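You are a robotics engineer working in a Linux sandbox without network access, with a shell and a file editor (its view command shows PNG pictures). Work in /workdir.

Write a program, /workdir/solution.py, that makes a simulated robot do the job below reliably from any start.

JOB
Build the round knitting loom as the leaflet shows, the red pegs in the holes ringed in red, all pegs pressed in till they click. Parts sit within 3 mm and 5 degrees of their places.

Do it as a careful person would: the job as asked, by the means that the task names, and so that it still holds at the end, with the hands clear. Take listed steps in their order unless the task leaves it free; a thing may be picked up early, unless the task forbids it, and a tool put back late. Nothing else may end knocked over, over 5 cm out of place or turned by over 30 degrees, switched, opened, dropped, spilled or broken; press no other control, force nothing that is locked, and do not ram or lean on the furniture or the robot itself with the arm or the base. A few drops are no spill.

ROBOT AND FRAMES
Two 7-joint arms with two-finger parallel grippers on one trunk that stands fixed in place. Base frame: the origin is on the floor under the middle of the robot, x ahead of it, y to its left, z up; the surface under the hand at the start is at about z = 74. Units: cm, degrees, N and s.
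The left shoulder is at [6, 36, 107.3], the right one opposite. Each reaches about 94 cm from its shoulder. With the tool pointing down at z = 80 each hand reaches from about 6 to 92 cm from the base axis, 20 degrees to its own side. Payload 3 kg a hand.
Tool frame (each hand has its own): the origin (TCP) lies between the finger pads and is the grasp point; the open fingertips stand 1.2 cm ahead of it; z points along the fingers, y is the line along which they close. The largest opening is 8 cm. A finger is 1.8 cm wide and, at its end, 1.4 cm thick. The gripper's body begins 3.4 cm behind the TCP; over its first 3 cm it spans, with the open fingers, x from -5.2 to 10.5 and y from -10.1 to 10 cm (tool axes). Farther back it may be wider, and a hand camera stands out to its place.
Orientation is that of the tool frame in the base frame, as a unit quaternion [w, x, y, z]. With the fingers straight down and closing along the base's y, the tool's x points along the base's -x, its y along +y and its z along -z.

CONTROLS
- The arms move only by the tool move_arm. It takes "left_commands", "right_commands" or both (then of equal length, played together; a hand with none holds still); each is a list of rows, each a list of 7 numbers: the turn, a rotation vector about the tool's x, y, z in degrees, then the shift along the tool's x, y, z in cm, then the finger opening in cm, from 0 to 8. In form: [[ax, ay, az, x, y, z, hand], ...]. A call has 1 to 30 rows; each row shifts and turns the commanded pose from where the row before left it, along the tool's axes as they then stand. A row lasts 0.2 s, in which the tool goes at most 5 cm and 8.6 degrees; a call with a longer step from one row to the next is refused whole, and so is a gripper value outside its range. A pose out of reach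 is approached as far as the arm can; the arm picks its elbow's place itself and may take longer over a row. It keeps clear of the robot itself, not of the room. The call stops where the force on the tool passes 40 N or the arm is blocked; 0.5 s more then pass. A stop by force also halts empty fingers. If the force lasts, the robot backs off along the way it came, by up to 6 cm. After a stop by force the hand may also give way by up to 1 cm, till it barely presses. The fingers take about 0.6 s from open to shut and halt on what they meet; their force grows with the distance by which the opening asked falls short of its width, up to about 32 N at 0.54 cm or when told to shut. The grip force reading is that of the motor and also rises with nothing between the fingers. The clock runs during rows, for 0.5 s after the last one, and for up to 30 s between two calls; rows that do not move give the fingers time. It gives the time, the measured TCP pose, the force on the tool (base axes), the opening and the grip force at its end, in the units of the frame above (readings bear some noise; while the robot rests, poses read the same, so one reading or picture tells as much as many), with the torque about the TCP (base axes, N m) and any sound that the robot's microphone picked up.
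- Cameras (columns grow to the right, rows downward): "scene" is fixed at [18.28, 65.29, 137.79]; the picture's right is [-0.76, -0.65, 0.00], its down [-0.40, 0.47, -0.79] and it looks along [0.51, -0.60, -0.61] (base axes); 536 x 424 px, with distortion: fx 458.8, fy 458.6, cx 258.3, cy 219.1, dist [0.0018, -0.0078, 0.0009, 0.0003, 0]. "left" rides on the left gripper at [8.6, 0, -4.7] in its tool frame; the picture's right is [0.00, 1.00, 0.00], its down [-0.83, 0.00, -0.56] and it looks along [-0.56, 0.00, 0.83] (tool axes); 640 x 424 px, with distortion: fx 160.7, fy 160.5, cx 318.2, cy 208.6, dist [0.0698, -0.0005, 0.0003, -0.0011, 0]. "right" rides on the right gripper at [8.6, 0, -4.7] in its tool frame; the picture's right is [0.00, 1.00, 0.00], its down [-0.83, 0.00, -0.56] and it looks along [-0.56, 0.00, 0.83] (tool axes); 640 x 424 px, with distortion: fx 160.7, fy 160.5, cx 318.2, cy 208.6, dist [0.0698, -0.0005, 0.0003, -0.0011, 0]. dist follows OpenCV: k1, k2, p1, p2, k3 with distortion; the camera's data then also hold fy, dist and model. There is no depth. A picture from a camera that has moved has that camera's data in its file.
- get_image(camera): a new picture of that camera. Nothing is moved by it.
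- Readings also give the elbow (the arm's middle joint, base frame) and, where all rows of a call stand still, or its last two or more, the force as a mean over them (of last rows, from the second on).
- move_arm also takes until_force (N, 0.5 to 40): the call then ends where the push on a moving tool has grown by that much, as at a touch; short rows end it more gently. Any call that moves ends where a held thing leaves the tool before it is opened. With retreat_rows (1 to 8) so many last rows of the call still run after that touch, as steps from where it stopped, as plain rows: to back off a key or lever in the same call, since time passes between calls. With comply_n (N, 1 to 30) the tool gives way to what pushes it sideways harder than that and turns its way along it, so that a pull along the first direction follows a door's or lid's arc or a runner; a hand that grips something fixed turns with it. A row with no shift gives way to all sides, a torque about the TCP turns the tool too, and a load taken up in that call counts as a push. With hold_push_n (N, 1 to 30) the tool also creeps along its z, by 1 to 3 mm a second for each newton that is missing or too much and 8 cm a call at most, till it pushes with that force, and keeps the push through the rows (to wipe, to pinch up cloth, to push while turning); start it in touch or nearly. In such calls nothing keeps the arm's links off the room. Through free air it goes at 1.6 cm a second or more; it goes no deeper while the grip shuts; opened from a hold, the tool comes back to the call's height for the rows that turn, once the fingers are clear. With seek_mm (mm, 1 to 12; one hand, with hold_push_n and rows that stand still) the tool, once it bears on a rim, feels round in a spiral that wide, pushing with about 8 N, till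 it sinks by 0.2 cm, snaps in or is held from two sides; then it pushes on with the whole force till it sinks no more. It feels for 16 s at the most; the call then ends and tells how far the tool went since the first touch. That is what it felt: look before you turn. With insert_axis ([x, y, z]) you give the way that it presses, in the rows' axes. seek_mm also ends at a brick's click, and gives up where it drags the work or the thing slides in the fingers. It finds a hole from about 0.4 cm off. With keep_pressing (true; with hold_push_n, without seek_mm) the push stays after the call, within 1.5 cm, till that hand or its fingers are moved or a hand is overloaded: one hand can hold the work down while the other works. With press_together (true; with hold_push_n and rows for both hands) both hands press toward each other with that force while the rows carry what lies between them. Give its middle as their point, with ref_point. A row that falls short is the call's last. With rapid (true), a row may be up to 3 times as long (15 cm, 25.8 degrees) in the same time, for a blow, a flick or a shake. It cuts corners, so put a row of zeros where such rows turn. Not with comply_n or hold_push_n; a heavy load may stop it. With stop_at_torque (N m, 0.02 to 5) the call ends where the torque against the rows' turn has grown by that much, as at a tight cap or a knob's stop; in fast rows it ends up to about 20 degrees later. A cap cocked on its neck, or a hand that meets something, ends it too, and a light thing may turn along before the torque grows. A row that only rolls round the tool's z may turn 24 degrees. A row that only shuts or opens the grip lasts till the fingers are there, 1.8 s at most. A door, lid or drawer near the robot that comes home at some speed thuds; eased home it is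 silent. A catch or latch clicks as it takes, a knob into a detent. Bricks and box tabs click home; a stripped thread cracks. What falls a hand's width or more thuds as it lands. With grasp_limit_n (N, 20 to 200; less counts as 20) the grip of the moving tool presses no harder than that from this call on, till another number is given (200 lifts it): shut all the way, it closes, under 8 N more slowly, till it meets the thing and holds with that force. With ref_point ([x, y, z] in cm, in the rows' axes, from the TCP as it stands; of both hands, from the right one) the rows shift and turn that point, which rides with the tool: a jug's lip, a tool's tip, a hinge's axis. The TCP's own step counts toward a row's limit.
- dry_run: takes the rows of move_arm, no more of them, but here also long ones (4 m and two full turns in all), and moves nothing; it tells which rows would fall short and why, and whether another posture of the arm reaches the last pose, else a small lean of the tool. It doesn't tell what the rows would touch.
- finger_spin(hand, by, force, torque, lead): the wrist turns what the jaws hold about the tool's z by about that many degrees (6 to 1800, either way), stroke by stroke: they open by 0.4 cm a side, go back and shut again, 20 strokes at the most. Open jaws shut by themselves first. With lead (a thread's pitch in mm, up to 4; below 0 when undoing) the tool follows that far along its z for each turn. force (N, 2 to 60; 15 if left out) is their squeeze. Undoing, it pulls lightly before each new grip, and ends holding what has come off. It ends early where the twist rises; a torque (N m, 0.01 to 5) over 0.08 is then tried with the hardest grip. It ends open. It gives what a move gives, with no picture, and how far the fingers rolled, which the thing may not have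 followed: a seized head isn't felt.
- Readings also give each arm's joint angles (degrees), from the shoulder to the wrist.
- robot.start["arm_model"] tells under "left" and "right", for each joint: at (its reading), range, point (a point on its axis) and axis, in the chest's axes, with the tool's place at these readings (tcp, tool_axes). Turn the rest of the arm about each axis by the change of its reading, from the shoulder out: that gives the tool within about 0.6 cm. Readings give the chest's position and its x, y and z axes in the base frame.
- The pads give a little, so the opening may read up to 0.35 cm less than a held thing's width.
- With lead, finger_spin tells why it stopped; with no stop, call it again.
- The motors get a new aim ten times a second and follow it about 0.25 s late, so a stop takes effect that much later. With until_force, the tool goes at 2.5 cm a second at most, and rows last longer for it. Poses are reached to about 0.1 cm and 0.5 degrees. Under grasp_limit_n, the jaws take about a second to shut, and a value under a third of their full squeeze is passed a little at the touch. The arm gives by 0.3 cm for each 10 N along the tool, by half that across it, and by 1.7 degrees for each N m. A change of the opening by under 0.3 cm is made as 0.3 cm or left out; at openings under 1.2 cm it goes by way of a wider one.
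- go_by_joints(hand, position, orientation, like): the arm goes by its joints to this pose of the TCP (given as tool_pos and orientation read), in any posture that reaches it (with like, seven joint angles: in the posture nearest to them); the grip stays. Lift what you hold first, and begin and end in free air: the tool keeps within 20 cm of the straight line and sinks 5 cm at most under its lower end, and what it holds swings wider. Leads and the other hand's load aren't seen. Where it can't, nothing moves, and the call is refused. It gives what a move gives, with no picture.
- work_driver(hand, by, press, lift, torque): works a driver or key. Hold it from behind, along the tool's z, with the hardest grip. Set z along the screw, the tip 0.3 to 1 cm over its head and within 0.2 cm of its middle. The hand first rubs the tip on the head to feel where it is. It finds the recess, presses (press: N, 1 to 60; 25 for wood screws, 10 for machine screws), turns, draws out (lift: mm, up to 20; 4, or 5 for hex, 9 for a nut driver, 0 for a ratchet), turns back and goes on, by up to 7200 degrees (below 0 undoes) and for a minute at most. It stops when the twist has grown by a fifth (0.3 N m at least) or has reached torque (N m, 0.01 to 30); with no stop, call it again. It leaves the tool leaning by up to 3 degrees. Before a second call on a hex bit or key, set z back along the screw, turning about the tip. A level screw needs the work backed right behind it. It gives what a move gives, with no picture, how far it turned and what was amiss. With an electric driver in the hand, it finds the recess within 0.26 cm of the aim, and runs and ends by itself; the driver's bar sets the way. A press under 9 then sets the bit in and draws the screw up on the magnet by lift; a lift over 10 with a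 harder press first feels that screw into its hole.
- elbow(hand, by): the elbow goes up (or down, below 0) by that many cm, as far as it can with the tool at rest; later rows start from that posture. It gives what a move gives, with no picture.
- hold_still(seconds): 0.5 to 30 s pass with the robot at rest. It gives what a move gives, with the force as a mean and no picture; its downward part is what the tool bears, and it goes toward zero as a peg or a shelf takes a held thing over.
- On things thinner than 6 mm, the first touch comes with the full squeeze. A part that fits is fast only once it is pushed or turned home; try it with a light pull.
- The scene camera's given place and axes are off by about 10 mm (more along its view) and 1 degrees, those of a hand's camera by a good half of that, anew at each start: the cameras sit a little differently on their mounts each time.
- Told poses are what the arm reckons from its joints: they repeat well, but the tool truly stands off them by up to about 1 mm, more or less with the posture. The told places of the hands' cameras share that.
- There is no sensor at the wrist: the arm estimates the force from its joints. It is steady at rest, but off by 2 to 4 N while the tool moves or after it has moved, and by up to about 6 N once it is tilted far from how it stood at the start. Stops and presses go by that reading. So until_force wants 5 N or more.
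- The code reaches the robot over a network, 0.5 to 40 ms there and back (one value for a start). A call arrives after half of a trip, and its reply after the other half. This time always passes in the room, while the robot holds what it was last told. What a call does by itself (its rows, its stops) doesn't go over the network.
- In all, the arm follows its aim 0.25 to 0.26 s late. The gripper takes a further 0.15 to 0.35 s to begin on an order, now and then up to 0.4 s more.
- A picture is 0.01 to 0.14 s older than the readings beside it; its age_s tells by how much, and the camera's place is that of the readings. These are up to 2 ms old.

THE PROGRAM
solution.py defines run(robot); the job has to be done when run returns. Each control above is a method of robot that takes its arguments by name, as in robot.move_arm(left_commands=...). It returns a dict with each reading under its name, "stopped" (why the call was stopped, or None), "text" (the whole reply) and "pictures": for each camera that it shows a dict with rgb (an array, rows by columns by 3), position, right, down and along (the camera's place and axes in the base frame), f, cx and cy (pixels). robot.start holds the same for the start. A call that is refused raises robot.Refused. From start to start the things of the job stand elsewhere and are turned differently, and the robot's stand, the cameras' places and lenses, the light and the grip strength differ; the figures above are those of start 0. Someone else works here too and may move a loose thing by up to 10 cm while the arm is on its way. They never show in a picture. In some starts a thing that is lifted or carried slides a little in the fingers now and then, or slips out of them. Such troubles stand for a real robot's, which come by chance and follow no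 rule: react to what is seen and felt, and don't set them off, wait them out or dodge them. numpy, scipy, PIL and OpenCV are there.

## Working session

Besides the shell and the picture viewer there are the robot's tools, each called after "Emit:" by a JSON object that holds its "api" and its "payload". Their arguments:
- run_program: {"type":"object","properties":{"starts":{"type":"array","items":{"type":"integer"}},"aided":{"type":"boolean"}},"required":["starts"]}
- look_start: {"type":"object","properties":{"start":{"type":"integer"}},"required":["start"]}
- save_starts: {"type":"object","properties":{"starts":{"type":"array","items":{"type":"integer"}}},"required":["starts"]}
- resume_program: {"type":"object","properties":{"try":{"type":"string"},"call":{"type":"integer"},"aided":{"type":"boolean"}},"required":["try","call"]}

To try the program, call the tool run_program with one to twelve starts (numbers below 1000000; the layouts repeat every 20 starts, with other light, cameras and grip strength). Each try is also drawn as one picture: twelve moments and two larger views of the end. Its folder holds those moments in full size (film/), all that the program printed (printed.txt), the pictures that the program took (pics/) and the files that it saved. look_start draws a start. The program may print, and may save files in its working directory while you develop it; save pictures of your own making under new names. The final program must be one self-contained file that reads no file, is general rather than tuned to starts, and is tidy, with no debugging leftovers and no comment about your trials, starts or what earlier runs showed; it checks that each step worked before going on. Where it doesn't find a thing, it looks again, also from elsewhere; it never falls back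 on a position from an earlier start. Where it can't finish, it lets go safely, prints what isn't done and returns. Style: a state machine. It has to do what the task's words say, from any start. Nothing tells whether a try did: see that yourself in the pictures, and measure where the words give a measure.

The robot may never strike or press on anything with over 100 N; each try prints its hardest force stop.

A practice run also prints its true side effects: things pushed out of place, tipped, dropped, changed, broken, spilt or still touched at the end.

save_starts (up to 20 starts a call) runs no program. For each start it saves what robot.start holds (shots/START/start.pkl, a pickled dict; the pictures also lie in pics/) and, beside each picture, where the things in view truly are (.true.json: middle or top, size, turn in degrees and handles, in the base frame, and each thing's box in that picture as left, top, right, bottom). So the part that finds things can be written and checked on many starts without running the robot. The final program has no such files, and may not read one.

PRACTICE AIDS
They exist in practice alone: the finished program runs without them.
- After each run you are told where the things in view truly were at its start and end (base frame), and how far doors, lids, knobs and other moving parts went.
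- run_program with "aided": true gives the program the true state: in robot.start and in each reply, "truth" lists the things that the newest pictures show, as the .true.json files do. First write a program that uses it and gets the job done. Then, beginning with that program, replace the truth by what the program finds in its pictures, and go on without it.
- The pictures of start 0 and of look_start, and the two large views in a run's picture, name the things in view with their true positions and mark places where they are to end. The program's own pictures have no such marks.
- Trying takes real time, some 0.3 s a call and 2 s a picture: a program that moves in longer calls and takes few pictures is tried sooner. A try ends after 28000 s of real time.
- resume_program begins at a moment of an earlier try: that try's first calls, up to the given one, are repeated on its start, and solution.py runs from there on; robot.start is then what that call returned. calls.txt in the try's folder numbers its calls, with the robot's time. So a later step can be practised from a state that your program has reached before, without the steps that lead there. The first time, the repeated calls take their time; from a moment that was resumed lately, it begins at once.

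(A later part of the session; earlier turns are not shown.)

```bash
cd /workdir && cat src/h_job.py
```

```text
# ---------------------------------------------------------------- the state machine

State = enum.Enum("State", """SURVEY CHOOSE CALIBRATE FIND_LOOM SLIDE_LOOM
                              FIND_RIMS PICK_RIM SEAT_RIM LAY_RIM
                              FIND_PEGS PICK_PEG SEAT_PEG PRESS_PEG FIND_STRAY PICK_STRAY STOW_PEG
                              INSPECT GIVE_UP FINISH END""")


class Job:
    """Each state is a method that does one step, checks it and names the next state."""

    def __init__(self, robot):
        self.robot = robot
        self.left, self.right = Arm(robot, "left"), Arm(robot, "right")
        self.arm = None
        self.bench = Bench()
        self.overview = None
        self.loom_lost = False
        self.sited = set()
        self.colour = self.spill = None
        self.searched = False
        self.presses = collections.Counter()
        self.visits = collections.Counter()

    def run(self):
        """Steps through the states; gives up when one comes round too often without the loom growing."""
        state, best = State.SURVEY, 0
        while state is not State.END:
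            built = len(self.bench.rims) + len(self.bench.pegs)
            if built > best:
                best = built
                self.visits.clear()
            self.visits[state] += 1
            if self.visits[state] > PATIENCE and state is not State.CHOOSE:
                state = State.GIVE_UP
            print(state.name)  #D
            try:
                state = getattr(self, state.name.lower())()
            except self.robot.Refused:
                print('   REFUSED', traceback.format_exc()[-300:])  #D
                state = {State.GIVE_UP: State.FINISH, State.FINISH: State.END}.get(state, State.GIVE_UP)
        self.report()

    def report(self):
        bench = self.bench
        undone = {"rims are not seated": 4 - len(bench.rims), "pegs are not in the loom": 16 - len(bench.pegs),
                  "pegs have not clicked": len(bench.pegs - bench.clicked)}
        lines = [f"{count} {what}" for what, count in undone.items() if count]
        print("Not done: " + "; ".join(lines) + "." if lines else "Done: the loom is built.")

    # ------------------------------------------------------------ helpers shared by the states

    def use(self, arm):
        """Makes an arm the working one, with the other out of its way."""
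        if arm is not self.arm:
            self.arm = self.left if arm is self.right else self.right
            self.travel(self.arm.rest)
            self.arm = arm
        return arm

    def swerve(self, state):
        """A direction to look from, another one each time that a state comes round."""
        return (0, 40, -40)[(self.visits[state] - 1) % 3]

    def places_around(self, *centres):
        """Places of the table at which to search, beginning where a part was last lost."""
        offsets = np.vstack([np.zeros(3), circle(16, 6)])
        places = [np.array([*centre[:2], MAT_Z]) + offset
                  for centre in (self.spill, *centres) if centre is not None for offset in offsets]
        return [place for place in places if 0 < place[0] - self.bench.edge < 44]

    def travel(self, goal, opening=None):
        """Takes the working hand and its part to a pose in free air; tells whether both got there."""
        arm = self.arm
        points = hand_points(max(arm.gap, opening or 0))
        if arm.part:
            points = np.vstack([points, carry(arm.in_hand, arm.part.body)])
        for _ in range(3):
            if arm.part and not arm.holds(arm.part):
                break
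            if arm.move(*route(arm, self.bench.relief(), goal, points), opening=opening):
                return not arm.part or arm.holds(arm.part)
            print('   travel missed', np.round(goal[:3, 3], 1), np.round(arm.pose[:3, 3], 1))  #D
            if arm.stopped:
                arm.rise(2.0)
        return False

    def look_at(self, target, height, back=4.0, turned=0.0):
        """A picture of a place from above, or None if the arm cannot get there."""
        arm = self.arm
        pose = viewpoint(arm, self.bench.relief(), np.asarray(target, float), height, back, turned)
        if pose is None or not self.travel(pose):
            return None
        view = arm.look()
        if arm.part:
            view.hide(carry(view.tool @ arm.in_hand, arm.part.body))
        return view

    def take(self, part, pose, way_in):
        """Comes down on a grip and shuts the fingers; tells whether they hold the part."""
        arm = self.arm
        arm.move(shifted(pose, way_in), pace=2.0, opening=part.opening, until_force=10)
        if not arm.stopped:
            arm.move(pose, pace=0.5, until_force=9)
        if norm((arm.pose - pose)[:3, 3]) < 0.3:
            arm.grip(0)
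            print('   gripped', arm.gap, arm.force, np.round((arm.pose - pose)[:3, 3], 2))  #D
            if arm.holds(part):
                arm.part = part
                return True
            arm.release(part.opening)
        arm.move(shifted(arm.pose, 2 * way_in), pace=2.0)
        return False

    def let_go(self, rise):
        self.arm.release(self.arm.part.opening)
        self.arm.rise(rise, pace=2.5)

    def lost_part(self):
        """Tells whether the part has slipped out of the fingers, and if so opens them."""
        if self.arm.holds(self.arm.part):
            return False
        print('   LOST')  #D
        self.spill, self.searched = self.arm.pose[:3, 3], False
        self.let_go(3.0)
        return True

    def stray_plan(self):
        """A fallen peg that can be taken, with the arm and the grip for it, or None."""
        plans = ((stray, arm, plan_stray(arm, self.bench, stray))
                 for stray in self.bench.strays for arm in (self.right, self.left))
        return next((plan for plan in plans if plan[2] is not None), None)

    def read_overview(self):
        """Finds the furniture and the bare ring in the picture of the whole table."""
        bench, view = self.bench, self.overview
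        mat = find_slab(view, MAT_HALF, MAT_Z, np.array([70.0, 38.0]), 24)
        holder = find_holder(view, np.array([70.0, -25.0]), 24)
        centre = find_ring(view, np.array([68.0, 5.0]), 28)
        if centre is None or mat is None or holder is None:
            return False
        bench.mat, bench.holder, bench.leaflet = mat, holder, find_leaflet(view)
        if not self.left.calibrated:
            bench.loom = frame(centre)
        kit = [carry(mat, rectangle(*MAT_HALF)), carry(holder, rectangle(*HOLDER_HALF)), centre + circle(9, 16)]
        bench.edge = find_table_edge(view, np.vstack(kit)[:, 0].min())
        print('   survey', bench.edge, [None if p is None else (np.round(p[:2, 3], 1), round(bearing(p[:, 0]))) for p in (bench.leaflet, bench.mat, bench.holder)])  #D
        return True

    def measure_rim(self):
        """Sees how the rim sits in the fingers; gives the picture and whether the rim showed in it."""
        arm = self.arm
        view = arm.look()
        rim, agreeing = fit(view, view.tool @ arm.in_hand, RIM_MARKS, (0.3, 0.4, 0.25, 2, 2, 3), (0.8, 0.4, 0.3))
        print('   held rim', agreeing, np.round(np.r_[(inverse(view.tool @ arm.in_hand) @ rim)[:3, 3], turn_vector(inverse(view.tool @ arm.in_hand) @ rim)], 2).tolist())  #D
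        if agreeing >= 4:
            arm.in_hand = inverse(view.tool) @ rim
        view.hide(carry(view.tool @ arm.in_hand, RIM.body))
        return view, agreeing >= 3

    def measure_peg(self):
        """Sees how the peg sits in the fingers, where it mostly slides lengthwise; gives the picture."""
        arm = self.arm
        view = arm.look()
        peg, contrast = fit_peg([view], view.tool @ arm.in_hand, (0.5, 0.15, 1.0, 1, 8, 0), (0.04, 0.1, 0.5, 0.5, 0.6, 1))
        change = inverse(view.tool @ arm.in_hand) @ peg  #D
        print('   held peg', round(contrast, 2), 'head', np.round(change[:3, 3], 2), 'tip', np.round(carry(change, (0, 0, -6.5)) + 6.5 * UP, 2))  #D
        arm.in_hand = inverse(view.tool) @ peg
        view.hide(carry(peg, PEG.body))
        return view

    def enter(self, home):
        """Lowers the peg's tip into the hole under a pose; tells whether it is in, else it is lifted again."""
        arm = self.arm
        arm.move(arm.carrying(shifted(home, 3.1 * UP)), pace=2.0)
        arm.aim = arm.pose
        arm.move(*(arm.carrying(shifted(home, up * UP)) for up in (2.9, 1.0)), pace=0.3, until_force=10)
        print('   entered', round(arm.height_over(home), 2), arm.force)  #D
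        if arm.height_over(home) > PEG_STEM - 0.7:
            arm.seek()
            print('   sought', round(arm.height_over(home), 2), arm.force, np.round((arm.pose @ arm.in_hand - home)[:2, 3], 2))  #D
        if arm.height_over(home) < PEG_STEM - 0.6 and arm.holds(PEG):
            return True
        arm.rise(3.0)
        return False

    # ------------------------------------------------------------ states: the table and the ring

    def survey(self):
        """Looks over the whole table."""
        arm = self.use(self.left)
        axes = tool_axes(0, -8)
        eye = np.array([40.0, 8.0 + 0.3 * self.swerve(State.SURVEY), 112.0])
        self.travel(frame(eye - axes @ CAMERA_PLACE, axes))
        self.overview = arm.look()
        return State.CHOOSE if self.read_overview() else State.SURVEY

    def choose(self):
        """Takes the steps in the leaflet's order."""
        bench = self.bench
        if not self.left.calibrated:
            return State.CALIBRATE
        if self.loom_lost:
            return State.FIND_LOOM
        if self.arm.part:
            return State.SEAT_PEG
        if bench.phase() not in self.sited:
            return State.SLIDE_LOOM
        if not self.right.calibrated:
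            return State.CALIBRATE
        if bench.phase() == "rims":
            counted = len(bench.rims) + len(bench.loose_rims) >= 4 or self.visits[State.FIND_RIMS] > 1
            return State.PICK_RIM if bench.loose_rims and counted else State.FIND_RIMS
        if any(self.presses[hole] < 2 for hole in bench.pegs - bench.clicked):
            return State.PRESS_PEG
        if not bench.wanted():
            return State.INSPECT
        if None in bench.stock.values():
            return State.FIND_PEGS
        at_hand = set(bench.wanted()) & set(bench.stock.values())
        if self.stray_plan():
            return State.PICK_STRAY
        if bench.missing() and not (self.searched and at_hand):
            return State.FIND_STRAY
        self.colour = min(at_hand)
        return State.PICK_PEG

    def calibrate(self):
        """Learns from the bare ring how a hand's camera sits, and where the ring is."""
        arm = self.use(self.right if self.left.calibrated else self.left)
        bench, views, poses = self.bench, [], []
        for turned, height, back in ((0, 20, 3), (65, 15, 8), (-65, 15, 8)):
            view = self.look_at(bench.loom[:3, 3], height, back, turned + self.swerve(State.CALIBRATE) / 4)
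            pose = view and sight_ring(view, bench.loom[:3, 3], bearing((poses or [bench.loom])[0][:, 0]))
            if pose is None:
                return State.SURVEY if arm is self.left else State.FIND_LOOM
            views.append(view)
            poses.append(pose)
        result = calibrate(views, poses)
        if result is None:
            return State.CALIBRATE
        arm.mount, ring = result
        arm.calibrated = True
        self.place_loom(along_grain(views, ring))
        if arm is self.left:
            self.overview.remount(arm.mount)
            self.read_overview()
        return State.CHOOSE

    def place_loom(self, pose):
        """Notes where the loom is; if it has been moved, its site has to be judged anew."""
        if norm((pose - self.bench.loom)[:3, 3]) > 1.0:
            self.sited.clear()
        self.bench.loom, self.loom_lost = pose, False

    def find_loom(self):
        """Looks for a loom that is no longer where it was."""
        arm, bench = self.use(self.arm if self.arm.calibrated else self.left), self.bench
        before = bench.loom
        for turned, offset in ((0, (0, 0, 0)), (40, (0, 9, 0)), (-40, (0, -9, 0)), (0, (-9, 0, 0))):
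            near = before[:3, 3] + offset
            view = self.look_at(near, 24, turned=turned + self.swerve(State.FIND_LOOM))
            if arm.part and self.lost_part():
                bench.forget_stock()
            if view and bench.find_loom(view, near, 14):
                found, bench.loom = bench.loom, before
                self.place_loom(found)
                return State.CHOOSE
        return State.FIND_LOOM

    def slide_loom(self):
        """Draws the loom to where the arms have reach and room for the next step, if it is not there."""
        bench = self.bench
        site = None if bench.pegs or self.visits[State.SLIDE_LOOM] > 5 else loom_site(bench)
        pose = None if site is None else plan_slide(self.left, bench, site)
        if pose is None:
            self.sited.add(bench.phase())
            return State.CHOOSE
        arm, grip = self.use(self.left), inverse(bench.loom) @ pose
        if not self.travel(shifted(pose, 9 * UP), RING.opening):
            return State.SLIDE_LOOM
        if not bench.follow_loom(arm.look()) or not self.take(RING, bench.loom @ grip, 3.5 * UP):
            return State.FIND_LOOM
        start = arm.pose
        arm.move(shifted(bench.loom @ grip, site - bench.loom[:3, 3]), pace=1.0, until_force=20)
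        bench.loom = shifted(bench.loom, (arm.pose - start)[:3, 3] * (1, 1, 0))
        self.let_go(9.0)
        return State.SLIDE_LOOM if bench.follow_loom(arm.look()) else State.FIND_LOOM

    # ------------------------------------------------------------ states: the rims

    def find_rims(self):
        """Looks for the loose rims: on the mat first, then all round."""
        self.use(self.left)
        bench = self.bench
        bench.loose_rims = []
        places = [*carry(bench.mat, [(-5, 0, 0), (13, 0, 0)]), *self.places_around(bench.mat[:3, 3], bench.loom[:3, 3])]
        for count, place in enumerate(places):
            view = self.look_at(place, 19, turned=self.swerve(State.FIND_RIMS))
            if view:
                bench.note_rims(view, place, 16)
            if count and len(bench.loose_rims) + len(bench.rims) >= 4:
                break
        return State.CHOOSE

    def pick_rim(self):
        """Takes a loose rim; one that is held awkwardly is first laid down for a better grip."""
        arm, bench = self.use(self.left), self.bench
        plan = plan_rim(arm, bench)
        if plan is None:
            return State.FIND_RIMS
        noted, grip = plan
        if not self.travel(shifted(noted @ grip.first, 6.5 * UP), RIM.opening):
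            return State.FIND_RIMS
        view = arm.look()
        rim, agreeing = fit(view, noted, RIM_MARKS, (0.5, 0.5, 0.5, 5, 5, 3), (0.8, 0.45, 0.3))
        bench.loose_rims = [other for other in bench.loose_rims if other is not noted]
        print('   rim at', agreeing, np.round(rim[:3, 3], 2), np.round(rim[:3, 2], 2), round(bearing(rim[:, 0])), 'grip', grip.cost, np.round(grip.first[:3, 3], 1), np.round(tilt_and_yaw(grip.first)[0]))  #D
        if agreeing < 5:
            bench.note_rims(view, noted[:3, 3], 12)
            return State.CHOOSE
        if not self.take(RIM, rim @ grip.first, 2.6 * rim[:3, 2]):
            return State.FIND_RIMS
        arm.in_hand = inverse(grip.settled)
        awkward = grip.cost > 4.0
        if not awkward and not self.measure_rim()[1]:
            self.let_go(6.0)
            return State.FIND_RIMS
        arm.rise(3.0)
        return State.LAY_RIM if awkward and not self.visits[State.LAY_RIM] else State.SEAT_RIM

    def seat_rim(self):
        """Lowers the rim in the hand onto its two dowels."""
        arm, bench = self.arm, self.bench
        quarter = plan_quarter(arm, bench, bench.relief(), inverse(arm.in_hand))
        if quarter is None:
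            return State.LAY_RIM

        def over(out, up):
            return arm.carrying(bench.seat(quarter) @ frame((out, 0, up)))

        for up, in_place in ((9.0, bench.follow_loom), (3.2, lambda view: not bench.loom_is_gone(view))):
            if not self.travel(over(0.5, up)):
                return State.CHOOSE if self.lost_part() else State.SEAT_RIM
            if not in_place(self.measure_rim()[0]):
                self.loom_lost = True
                return State.LAY_RIM
        out = 0.3 if bench.rims & {(quarter - 1) % 4, (quarter + 1) % 4} else 0.0
        arm.move(over(out, 2.2), over(out, 1.4), over(0, 1.4), over(0, -0.3), pace=0.3, until_force=18)
        print('   rim height', round(arm.height_over(bench.seat(quarter)), 2), arm.force, np.round((inverse(bench.seat(quarter)) @ arm.pose @ arm.in_hand)[:2, 3], 2))  #D
        if arm.height_over(bench.seat(quarter)) > 0.5:
            arm.seek()
            print('   rim sought', round(arm.height_over(bench.seat(quarter)), 2), arm.force, np.round((inverse(bench.seat(quarter)) @ arm.pose @ arm.in_hand)[:2, 3], 2))  #D
        if arm.height_over(bench.seat(quarter)) > 0.6:
            arm.rise(3.0)
            return State.SEAT_RIM
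        self.let_go(9.0)
        view = arm.look()
        bench.rims.add(quarter)
        self.loom_lost = not bench.follow_loom(view)
        rim, agreeing = fit(view, bench.seat(quarter), RIM_MARKS, (0.3, 0.3, 0.3, 1, 1, 2), (0.6, 0.3))
        print('   rim seated', agreeing, np.round((inverse(bench.seat(quarter)) @ rim)[:3, 3], 2), round(bench.off_seat(rim, quarter), 2))  #D
        if self.loom_lost or agreeing < 4 or bench.off_seat(rim, quarter) > 0.35:
            bench.rims.remove(quarter)
        return State.CHOOSE

    def lay_rim(self):
        """Lays the rim in the hand on the mat."""
        arm, bench = self.arm, self.bench
        rest = plan_rim_rest(arm, bench)
        if rest is None:
            return State.GIVE_UP
        if not self.travel(arm.carrying(shifted(rest, 3 * UP))):
            return State.CHOOSE if self.lost_part() else State.LAY_RIM
        self.measure_rim()
        arm.move(arm.carrying(shifted(rest, -0.5 * UP)), pace=0.5, until_force=7)
        bench.loose_rims.append(rest)
        self.let_go(6.0)
        return State.CHOOSE

    # ------------------------------------------------------------ states: the pegs

    def find_pegs(self):
        """Finds the holder, and which of its places hold a peg of which colour."""
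        self.use(self.right)
        bench, holder, stock = self.bench, None, {}
        bench.forget_stock()
        for turned in (0, 70, -70):
            centre = bench.holder[:3, 3]
            view = self.look_at(centre, 23, 2, turned + self.swerve(State.FIND_PEGS) / 2)
            if view and holder is None:
                holder = find_holder(view, centre, 13)
            if view and holder is not None:
                seen = {place: head_colour(view, holder, top) for place, top in enumerate(HOLDER_PLACES)}
                stock.update({place: colour for place, colour in seen.items() if colour})
                if len(stock) + len(bench.pegs) >= 16:
                    break
        print('   pegs', ''.join(stock.get(place, '-')[0] for place in range(16)))  #D
        if holder is None:
            return State.FIND_PEGS
        bench.holder, bench.stock = holder, stock
        return State.CHOOSE

    def pick_peg(self):
        """Draws a peg of the colour that is due out of the holder."""
        arm, bench = self.use(self.right), self.bench
        plan = plan_peg(arm, bench, self.colour)
        if plan is None:
            return State.FIND_PEGS
        place, yaw, grip = plan
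        if not self.travel(shifted(bench.in_holder(place, yaw) @ grip, PEG_HOVER * UP), PEG.opening):
            return State.FIND_PEGS
        view = arm.look()
        if not bench.follow_holder(view) or head_colour(view, bench.holder, HOLDER_PLACES[place]) not in (self.colour, None):
            return State.FIND_PEGS
        peg = bench.in_holder(place, yaw)
        if not self.take(PEG, peg @ grip, 3.8 * UP):
            return State.FIND_PEGS
        del bench.stock[place]
        arm.in_hand = inverse(arm.pose) @ peg
        arm.in_hand[1, 3] = 0.0
        arm.move(shifted(peg @ grip, 3 * UP), pace=1.0)
        return State.SEAT_PEG

    def seat_peg(self):
        """Puts the peg in the hand into its hole and presses it till it clicks."""
        arm, bench = self.arm, self.bench
        hole = bench.next_hole(self.colour)
        yaws = peg_yaws(arm, bench.relief(), bench.in_loom(hole), inverse(arm.in_hand), True)
        if not yaws or self.visits[State.SEAT_PEG] % 4 == 0:
            return State.STOW_PEG
        yaw = min(yaws, key=yaws.get)
        if not self.travel(arm.carrying(shifted(bench.in_loom(hole, yaw), PEG_HOVER * UP))):
            return State.FIND_PEGS if self.lost_part() else State.SEAT_PEG
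        if not bench.follow_loom(self.measure_peg()):
            return State.FIND_LOOM
        home, clicks = bench.in_loom(hole, yaw), arm.clicks
        if not self.enter(home):
            return State.SEAT_PEG
        down = shifted(arm.aim, -arm.height_over(home) * UP)
        for beyond in (0.6, 1.5):
            if arm.clicks == clicks:
                arm.move(shifted(down, -beyond * UP), pace=0.3, until_force=24)
                print('   pressed', hole, round(arm.height_over(home), 2), arm.force, arm.clicks - clicks)  #D
        bench.pegs.add(hole)
        if arm.clicks > clicks:
            bench.clicked.add(hole)
        self.let_go(4.5)
        return State.CHOOSE

    def press_peg(self):
        """Presses a peg that has not clicked, with the shut fingers on its head."""
        arm, bench = self.use(self.right), self.bench
        hole = min(bench.pegs - bench.clicked, key=lambda hole: self.presses[hole])
        grip = frame(1.2 * UP, tool_axes(0))
        yaws = peg_yaws(arm, bench.relief(), bench.in_loom(hole), shifted(grip, 0.3 * UP), False)
        yaw = min(yaws, key=yaws.get, default=0.0)
        if not self.travel(shifted(bench.in_loom(hole, yaw) @ grip, 6 * UP), 0.0):
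            return State.PRESS_PEG
        if not bench.follow_loom(arm.look()):
            return State.FIND_LOOM
        touching, clicks = bench.in_loom(hole, yaw) @ grip, arm.clicks
        arm.move(shifted(touching, 2.8 * UP), shifted(touching, -1.0 * UP), pace=0.3, until_force=28)
        print('   pressed head', hole, round((arm.pose - touching)[2, 3], 2), arm.force, arm.clicks - clicks)  #D
        self.presses[hole] += 1
        if arm.clicks > clicks:
            bench.clicked.add(hole)
        elif (arm.pose - touching)[2, 3] < -0.6:
            bench.pegs.remove(hole)
            del self.presses[hole]
        arm.move(shifted(touching, 4 * UP), pace=2.0)
        return State.CHOOSE

    def find_stray(self):
        """Looks for the pegs that have fallen, at each place from three sides."""
        self.use(self.right)
        bench = self.bench
        bench.strays, self.searched = [], True
        for place in self.places_around(bench.holder[:3, 3], bench.loom[:3, 3]):
            views = [self.look_at(place, 19, 9, turned + self.swerve(State.FIND_STRAY) / 2) for turned in (-65, 0, 65)]
            views = [view for view in views if view]
            if any(bench.loom_is_gone(view) for view in views):
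                return State.FIND_LOOM
            bench.note_strays(views, place)
            if len(bench.strays) + len(bench.stock) + len(bench.pegs) >= 16:
                return State.CHOOSE
        return State.FIND_PEGS

    def pick_stray(self):
        """Takes a fallen peg, with whichever hand can also stand it in the holder."""
        stray, arm, grip = self.stray_plan()
        self.use(arm)
        pose = stray.pose @ grip
        arrived = self.travel(shifted(pose, 5 * UP), PEG.opening)
        self.bench.strays = [other for other in self.bench.strays if other is not stray]
        self.colour, self.spill, self.searched = stray.colour, pose[:3, 3], False
        if not arrived or not self.take(PEG, pose, 2.5 * UP):
            return State.CHOOSE
        arm.in_hand = inverse(grip)
        arm.rise(3.0)
        return State.STOW_PEG

    def stow_peg(self):
        """Stands the peg in the hand in the holder, to take it again by a plain grip."""
        arm, bench = self.arm, self.bench
        plan = plan_stow(arm, bench, inverse(arm.in_hand))
        if plan is None:
            return State.GIVE_UP
        print('   stow', plan)  #D
        if not self.travel(arm.carrying(shifted(bench.in_holder(*plan), PEG_HOVER * UP))):
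            return State.FIND_PEGS if self.lost_part() else State.STOW_PEG
        bench.follow_holder(self.measure_peg())
        if not self.enter(bench.in_holder(*plan)):
            return State.STOW_PEG
        self.let_go(6.0)
        return State.FIND_PEGS

    # ------------------------------------------------------------ states: the end

    def inspect(self):
        """Checks from above that every hole has a peg of its colour."""
        bench, unseen = self.bench, set(range(16))
        for turned in (-50, 50, 0):
            view = self.look_at(bench.loom[:3, 3], 22, 6, turned + self.swerve(State.INSPECT) / 2)
            if not view or not bench.follow_loom(view):
                return State.FIND_LOOM
            unseen -= {hole for hole in unseen if head_colour(view, bench.loom, LOOM_PLACES[hole]) == colour_for(hole)}
            print('   inspect', unseen)  #D
            if not unseen:
                return State.FINISH
        bench.clicked -= unseen
        return State.CHOOSE

    def give_up(self):
        """Puts down what is still in the hand."""
        arm = self.arm
        if arm.part is RIM:
            self.lay_rim()
        elif arm.part is PEG:
            self.stow_peg()
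        if arm.part:
            over_mat = self.bench.mat[:3, 3] + 10 * UP
            self.travel(frame(over_mat if arm is self.left else self.bench.loom[:3, 3] + 14 * UP, arm.pose[:3, :3]))
            arm.move(frame((*arm.pose[:2, 3], TABLE_Z), arm.pose[:3, :3]), pace=0.5, until_force=7)
            self.let_go(8.0)
        return State.FINISH

    def finish(self):
        """Takes the hand clear."""
        self.travel(self.arm.rest)
        return State.END


def run(robot):
    Job(robot).run()
```

```bash
cd /workdir && cat src/e_arm.py src/f_bench.py
```

```text
# ---------------------------------------------------------------- arms

def spare_reach(side, pose):
    """How much farther the arm could stretch at this tool pose."""
    flange = pose[:3, 3] - WRIST_ALONG * pose[:3, 2] - SHOULDER[side]
    along = flange @ pose[:3, 2]
    aside = math.sqrt(max(flange @ flange - along ** 2, 0.0))
    return ARM_LENGTH - math.hypot(along, aside - WRIST_ASIDE)


def twist_of(side, pose, near=None):
    """The tool's yaw against the arm's heading, unwrapped into the wrist's range."""
    if near is None:
        near = sum(TWIST_RANGE[side]) / 2
    heading = bearing(pose[:3, 3] - WRIST_ALONG * pose[:3, 2] - SHOULDER[side])
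    return near + wrap(tilt_and_yaw(pose)[1] - heading - near)


def spare_twist(side, pose):
    low, high = TWIST_RANGE[side]
    twist = twist_of(side, pose)
    return min(twist - low, high - twist)


def hand_points(opening):
    """Points on the hand's surface in the tool frame, with a little room around the body."""
    parts = [sheet((-5.2, 3.5), (-10.3, 10.3), 1.0, -3.0), sheet((3.5, 10.7), (-2.2, 2.2), 1.0, -3.0)]
    parts += [rectangle(4.4, 10.3, 1.5) + (-0.8, 0, z) for z in (-5.0, -7.5, -10.0)]
    parts += [rectangle(3.6, 2.2, 1.5) + (7.1, 0, z) for z in (-5.0, -7.0)]
    parts += [circle(6.0, 16, z) for z in (-13.0, -17.0, -21.0, -26.0)]
    for z, thickness in ((1.2, 1.4), (0.0, 1.6), (-1.2, 1.9), (-2.1, 2.3)):
        finger = sheet((-0.9, 0.9), (opening / 2, opening / 2 + thickness), 0.6, z)
        parts += [finger, finger * (1, -1, 1)]
    return np.vstack(parts)


class Arm:
    """One arm with its gripper and camera; keeps track of the commanded pose and of the part in the hand."""

    def __init__(self, robot, side):
        self.robot, self.side = robot, side
        self.mount, self.calibrated = np.zeros(6), False
        self.part = self.in_hand = None
        self.clicks = 0
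        self.read(robot.start)
        self.aim, self.opening = self.pose, min(self.gap, 8.0)
        self.table_tone = table_tone(View(robot.start["pictures"][side], self.pose[:3, 3], self.gap, self.mount))
        self.rest = frame((38.0, 1.42 * SHOULDER[side][1], 102.0), tool_axes(0.55 * SHOULDER[side][1]))

    def read(self, reply):
        w, x, y, z = reply[f"{self.side}_orientation"]
        self.pose = frame(reply[f"{self.side}_tool_pos"], Rotation.from_quat([x, y, z, w]).as_matrix())
        self.gap = reply[f"{self.side}_finger_gap"]
        self.force = np.array(reply[f"{self.side}_ft_force"], float)
        self.stopped = bool(reply.get("stopped"))
        self.clicks += any(sound in str(reply.get("heard")) for sound in ("snap", "click"))

    def look(self):
        picture = self.robot.get_image(camera=self.side)["pictures"][self.side]
        return View(picture, self.pose[:3, 3], self.gap, self.mount, self.table_tone)

    def reaches(self, pose, spare=0.8):
        return spare_reach(self.side, pose) > spare and spare_twist(self.side, pose) > 8

    def holds(self, part):
        return self.opening == 0 and part.gaps[0] < self.gap < part.gaps[1]

    def carrying(self, pose):
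        """The tool pose that brings the part in the hand to a pose."""
        return pose @ inverse(self.in_hand)

    def height_over(self, pose):
        """How far the part in the hand is above a pose."""
        return (self.pose @ self.in_hand - pose)[2, 3]

    def send(self, rows, **options):
        """Plays rows; tells whether they ran to their end."""
        for first in range(0, len(rows), 30):
            part = [[*map(float, row), float(self.opening)] for row in rows[first:first + 30]]
            self.read(self.robot.move_arm(**{f"{self.side}_commands": part}, **options))
            if self.stopped:
                print('   stopped', self.side, self.robot.log[-1][2]['stopped'][11:75], np.round(self.pose[:3, 3], 2), self.force, self.gap)  #D
                self.aim = self.pose
                return False
        return True

    def path(self, start, end, pace):
        """Poses along a straight line, with the wrist turning the way that its range allows."""
        (tilt0, yaw0), (tilt1, yaw1) = tilt_and_yaw(start), tilt_and_yaw(end)
        twist = twist_of(self.side, end) - twist_of(self.side, start)
        spin = twist + wrap(yaw1 - yaw0 - twist)
        shift = end[:3, 3] - start[:3, 3]
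        count = max(1, math.ceil(norm(shift) / pace), math.ceil((abs(spin) + norm(tilt1 - tilt0)) / 8.0))
        return [frame(start[:3, 3] + s * shift, turn(tilt0 + s * (tilt1 - tilt0)) @ tool_axes(yaw0 + s * spin))
                for s in np.arange(1, count + 1) / count]

    def rows_through(self, poses, pace):
        rows, at = [], self.aim
        for pose in poses:
            for following in self.path(at, pose, pace):
                step = inverse(at) @ following
                rows.append([*turn_vector(step), *step[:3, 3]])
                at = following
            rows.append(STILL)
        return rows

    def move(self, *poses, pace=4.0, opening=None, **options):
        """Moves through the poses; tells whether the tool got to the last one."""
        if opening is not None:
            self.opening = opening
        if not self.send(self.rows_through(poses, pace), **options):
            return False
        miss = inverse(poses[-1]) @ self.pose
        arrived = norm(miss[:3, 3]) < 0.3 and norm(turn_vector(miss)) < 1.2
        share = 0.25 if arrived else 1.0 if norm(self.force) < 5 else 0.0
        self.aim = nudged(poses[-1], share * np.r_[miss[:3, 3], turn_vector(miss)])
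        return arrived

    def rise(self, height, pace=1.0):
        self.move(shifted(self.pose, height * UP), pace=pace)

    def seek(self):
        """Feels round for the hole or the dowels under the part in the hand."""
        self.send([STILL] * 3, hold_push_n=8, seek_mm=5, insert_axis=(-self.pose[2, :3]).tolist())
        self.aim = self.pose

    def grip(self, opening):
        self.opening = opening
        self.send([STILL])

    def release(self, opening):
        """Takes the load off the arm, then opens the fingers."""
        if norm(self.force) > 5:
            self.move(self.pose)
        self.grip(opening)
        self.part = None




# ---------------------------------------------------------------- what is known of the table

RIM_TOP = sector(RIM_RADII, RIM_HALF_ANGLE, 0.3) - (HOLE_CIRCLE, 0, 0)
PEG_HEAD = np.vstack([circle(0.75, 16), circle(0.35, 6)])

# A part: how wide the fingers open for it, the gaps that they show when they hold it, and points on it.
Part = collections.namedtuple("Part", "opening gaps body")
RING = Part(7.2, (4.5, 5.4), sector(RING_RADII, 180, 0.35))
RIM = Part(5.3, (3.5, 4.4), np.vstack([RIM_TOP[::2], RIM_TOP[::2] - RIM_HEIGHT * UP]))
PEG = Part(2.8, (1.0, 1.7), np.vstack([circle(0.65 if depth < PEG_LENGTH - PEG_STEM else 0.4, 6, -depth)
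                                       for depth in np.linspace(0, PEG_LENGTH, 20)]))

Stray = collections.namedtuple("Stray", "colour pose")

HOLDER_PLACES = np.array([(HOLDER_PITCH * x, HOLDER_PITCH * y, HOLDER_PEG_TOP - HOLDER_Z)
                          for x in (-1.5, -0.5, 0.5, 1.5) for y in (-1.5, -0.5, 0.5, 1.5)])
LOOM_PLACES = polar(HOLE_CIRCLE, HOLE_ANGLES, SEATED_PEG_TOP - RING_Z)
DOWEL_TOPS = polar(HOLE_CIRCLE, 22.5 + 45 * np.arange(8), 1.2)
RIM_ENDS = np.array([RIM_MARKS[0].place, RIM_MARKS[-1].place])
RIM_SEATS = [level(*polar(HOLE_CIRCLE, 90 * quarter, RIM_HEIGHT), 90 * quarter) for quarter in range(4)]


def colour_for(hole):
    """Each rim has the red ring round its first hole."""
    return "white" if hole % 4 else "red"


def head_mark(top, colour):
    return Mark(top - HEAD_DEPTH * UP, 0.8, red_shade if colour == "red" else white_shade)


class Relief:
    """The height of the highest thing at each place on the table."""

    CELL, CORNER, SHAPE = 0.2, np.array([20.0, -80.0]), (550, 850)

    def __init__(self, points):
        self.heights = np.full(self.SHAPE, TABLE_Z, np.float32)
        np.maximum.at(self.heights, self.cells(points), points[:, 2])
        self.heights = cv2.dilate(self.heights, np.ones((3, 3), np.uint8))

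    def cells(self, points):
        cells = np.clip(np.round((points[..., :2] - self.CORNER) / self.CELL), 0, np.array(self.SHAPE) - 1)
        return cells[..., 0].astype(int), cells[..., 1].astype(int)

    def clearance(self, pose, points):
        points = carry(pose, points)
        return np.min(points[:, 2] - self.heights[self.cells(points)])

    def in_sight(self, eye, point):
        ray = (eye - point) / norm(eye - point)
        return self.clearance(np.eye(4), point + np.outer(np.arange(1.5, norm(eye - point), 0.4), ray)) > 0

    def room(self, points, height):
        """How far the points are from anything that rises above a height."""
        free = np.uint8(self.heights < height)
        return self.CELL * cv2.distanceTransform(free, cv2.DIST_L2, 5)[self.cells(points)]


class Bench:
    """Where the things on the table are, and how far the loom is built."""

    def __init__(self):
        self.edge = self.leaflet = self.mat = self.holder = self.loom = None
        self.loose_rims, self.strays = [], []
        self.stock = dict.fromkeys(range(16))
        self.rims, self.pegs, self.clicked = set(), set(), set()

    def phase(self):
        return "rims" if len(self.rims) < 4 else "pegs"

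    def seat(self, quarter):
        return self.loom @ RIM_SEATS[quarter]

    def off_seat(self, rim, quarter):
        """How far a rim's outer holes are from where they belong on a quarter."""
        return norm(carry(rim, RIM_ENDS) - carry(self.seat(quarter), RIM_ENDS)).max()

    def in_loom(self, hole, yaw=0.0):
        return level(*carry(self.loom, LOOM_PLACES[hole]), yaw)

    def in_holder(self, place, yaw=0.0):
        return level(*carry(self.holder, HOLDER_PLACES[place]), yaw)

    def forget_stock(self):
        """Counts every place of the holder as taken, by a peg of unknown colour."""
        self.stock = dict.fromkeys(range(16))

    def next_hole(self, colour):
        return min(hole for hole in range(16) if hole not in self.pegs and colour_for(hole) == colour)

    def wanted(self):
        """How many pegs of each colour the loom still lacks."""
        return collections.Counter(colour_for(hole) for hole in range(16) if hole not in self.pegs)

    def missing(self):
        """The colours of which the holder has too few, red first."""
        return sorted(self.wanted() - collections.Counter(self.stock.values()))

    def leaflet_points(self):
        if self.leaflet is None:
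            return np.zeros((0, 3))
        points = sheet((-1.0, 26.0), (-LEAFLET_HALF_WIDTH - 1, LEAFLET_HALF_WIDTH + 1), 0.35)
        points[:, 2] = np.minimum((points[:, 0] + 1) / math.tan(math.radians(LEAFLET_LEAN)), 30.0)
        return carry(self.leaflet, points)

    def relief(self, loom=True, but=None, but_place=None):
        """The heights of all that is known, but for one loose part or one place of the holder."""
        clouds = [self.leaflet_points()] + [carry(rim, RIM_TOP) for rim in self.loose_rims if rim is not but]
        clouds += [carry(stray.pose, PEG.body) for stray in self.strays if stray is not but]
        for slab, (length, width) in ((self.mat, MAT_HALF), (self.holder, HOLDER_HALF)):
            if slab is not None:
                clouds.append(carry(slab, sheet((-length, length), (-width, width), 0.35)))
        if self.holder is not None:
            clouds += [carry(self.in_holder(place), PEG_HEAD) for place in self.stock if place != but_place]
        if loom and self.loom is not None:
            clouds += [carry(self.loom, RING.body), carry(self.loom, DOWEL_TOPS)]
            clouds += [carry(self.seat(quarter), RIM_TOP) for quarter in self.rims]
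            clouds += [carry(self.in_loom(hole), PEG_HEAD) for hole in self.pegs]
        return Relief(np.vstack(clouds))

    def loom_marks(self):
        marks = [RING_MARKS[hole] for hole in range(16) if hole // 4 not in self.rims]
        for quarter in self.rims:
            for mark, hole in zip(RIM_MARKS, (0, None, 1, 2, None, 3)):
                if hole is None or 4 * quarter + hole not in self.pegs:
                    marks.append(mark._replace(place=carry(RIM_SEATS[quarter], mark.place)))
        return marks + [head_mark(LOOM_PLACES[hole], colour_for(hole)) for hole in self.pegs]

    def holder_marks(self):
        return [head_mark(top, self.stock[place]) if place in self.stock else Mark(top * (1, 1, 0), 0.43, hole_shade)
                for place, top in enumerate(HOLDER_PLACES)]

    def match(self, view, pose, marks):
        """Fits a level thing that is about where it was: its pose, and how many marks agree of those that should show."""
        relief = self.relief()
        places = carry(pose, [mark.place for mark in marks])
        steep = norm((view.eye - places)[:, :2]) < 2.2 * (view.eye - places)[:, 2]
        seen = view.sample(places[None])[1][0]
        marks = [mark for mark, place, good in zip(marks, places, steep & seen)
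                 if good and relief.in_sight(view.eye, place)]
        fitted, agreeing = fit(view, pose, marks, (0.3, 0.3, 0.05, 0, 0, 2.0), (0.6, 0.3))
        print('   follow', agreeing, '/', len(marks), np.round(fitted[:3, 3], 2), round(bearing(fitted[:, 0]), 1))  #D
        return level(*fitted[:2, 3], pose[2, 3], bearing(fitted[:, 0])), agreeing, len(marks)

    def follow_loom(self, view):
        """Brings the loom's pose up to date; tells whether the picture bears it out."""
        pose, agreeing, expected = self.match(view, self.loom, self.loom_marks())
        found = agreeing >= max(4, 0.5 * expected)
        self.loom = pose if found else self.loom
        return found

    def loom_is_gone(self, view):
        """Whether a picture that shows little of the loom speaks against its being where it was."""
        _, agreeing, expected = self.match(view, self.loom, self.loom_marks())
        return expected >= 5 and agreeing < 0.41 * expected

    def follow_holder(self, view):
        pose, agreeing, expected = self.match(view, self.holder, self.holder_marks())
        found = agreeing >= max(4, 0.5 * expected)
        self.holder = pose if found else self.holder
        return found

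    def find_loom(self, view, near, reach):
        """Finds the loom anew, as far as it is built."""
        layers = mark_layers(self.loom_marks(), RING_Z)
        if self.rims:
            reds = [carry(RIM_SEATS[quarter], RIM_MARKS[0].place + circle(0.85, 8)) for quarter in self.rims]
            layers.append((RING_Z + RIM_HEIGHT, redness, np.vstack(reds), 0.2))
        alike = 22.5 if not self.rims else 90.0 if len(self.rims) == 4 and len(self.pegs) in (0, 4, 16) else 360.0
        yaws = bearing(self.loom[:, 0]) + np.arange(-alike / 2, alike / 2, 1.5)
        score, x, y, yaw = search(view, layers, near, reach, yaws, 0.14)
        print('   find loom', round(score, 2), x, y, yaw)  #D
        before, self.loom = self.loom, level(x, y, RING_Z, yaw)
        if score < 0.5 or not self.follow_loom(view):
            self.loom = before
            return False
        if not self.rims:
            self.loom = along_grain([view], self.loom)
        return True

    def note_rims(self, view, near, reach):
        """Brings the lists of the loose and the seated rims up to date with a picture."""
        relief = self.relief()
        for rim in find_rims(view, near, reach):
            away, quarter = min((self.off_seat(rim, quarter), quarter) for quarter in range(4))
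            if away < 0.35:
                self.rims.add(quarter)
            elif (away > 1.5 or quarter not in self.rims) and relief.in_sight(view.eye, rim[:3, 3] + 6 * UP):
                self.loose_rims = [rim] + [other for other in self.loose_rims if norm((rim - other)[:3, 3]) > 3.5]

    def note_strays(self, views, near):
        """Adds the pegs that lie about near a place, as some pictures show them, to the list of the strays."""
        standing = [self.in_holder(place) for place in self.stock] + [self.in_loom(hole) for hole in self.pegs]
        for view in views:
            view.hide(self.leaflet_points()[::3], 8)
            for peg in standing:
                view.hide(carry(peg, np.vstack([PEG_HEAD, PEG.body[PEG.body[:, 2] > PEG_STEM - PEG_LENGTH]])), 3)
            for quarter in self.rims:
                view.hide(carry(self.seat(quarter), RIM_MARKS[0].place + circle(0.85, 16)), 3)
        for colour in self.missing():
            for cloud in [cloud for cloud in carve(views, colour, near, 15) if cloud[:, 0].mean() > self.edge][:3]:
                pose, contrast = peg_in_cloud(views, cloud)
                if contrast > 0.44 and all(norm((pose - stray.pose)[:3, 3]) > 2.5 for stray in self.strays):
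                    self.strays.append(Stray(colour, pose))


def find_holder(view, near, reach):
    """The pose of the peg holder, by its outline and then by its pegs and empty holes, or None."""
    slab = find_slab(view, HOLDER_HALF, HOLDER_Z, near, reach)
    if slab is None:
        return None
    layers = [(HOLDER_PEG_TOP - HEAD_DEPTH, any_head_evidence, HOLDER_PLACES, 1.0), (HOLDER_Z, hole_evidence, HOLDER_PLACES, 1.0)]
    score, x, y, yaw = search(view, layers, slab[:3, 3], 2.0, bearing(slab[:, 0]) + np.arange(-8, 8.1), 0.1)
    print('   holder', round(score, 2))  #D
    return level(x, y, HOLDER_Z, yaw)


def head_colour(view, pose, top):
    """The colour of the peg whose head is at a place, or None if no head shows there."""
    tone, _ = view.sample(carry(pose, top + circle(0.3, 8))[None])
    colour = "red" if redness(tone).mean() > 0.5 else "white"
    bright = colour == "red" or whiteness(tone).mean() > 0.5
    return colour if bright and spot(view, pose, head_mark(top, colour), 0.35) is not None else None


def any_head_evidence(tone, cell):
    return np.maximum(disc_match(white_shade(tone), 0.8, cell), disc_match(red_shade(tone), 0.8, cell))


def mark_layers(marks, base):
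    """Layers for a search, from the marks of a level thing."""
    groups = collections.defaultdict(list)
    for mark in marks:
        groups[round(mark.place[2], 1), hole_evidence if mark.shade is hole_shade else any_head_evidence].append(mark.place)
    return [(base + z, evidence, np.array(places), len(places) / len(marks)) for (z, evidence), places in groups.items()]
```

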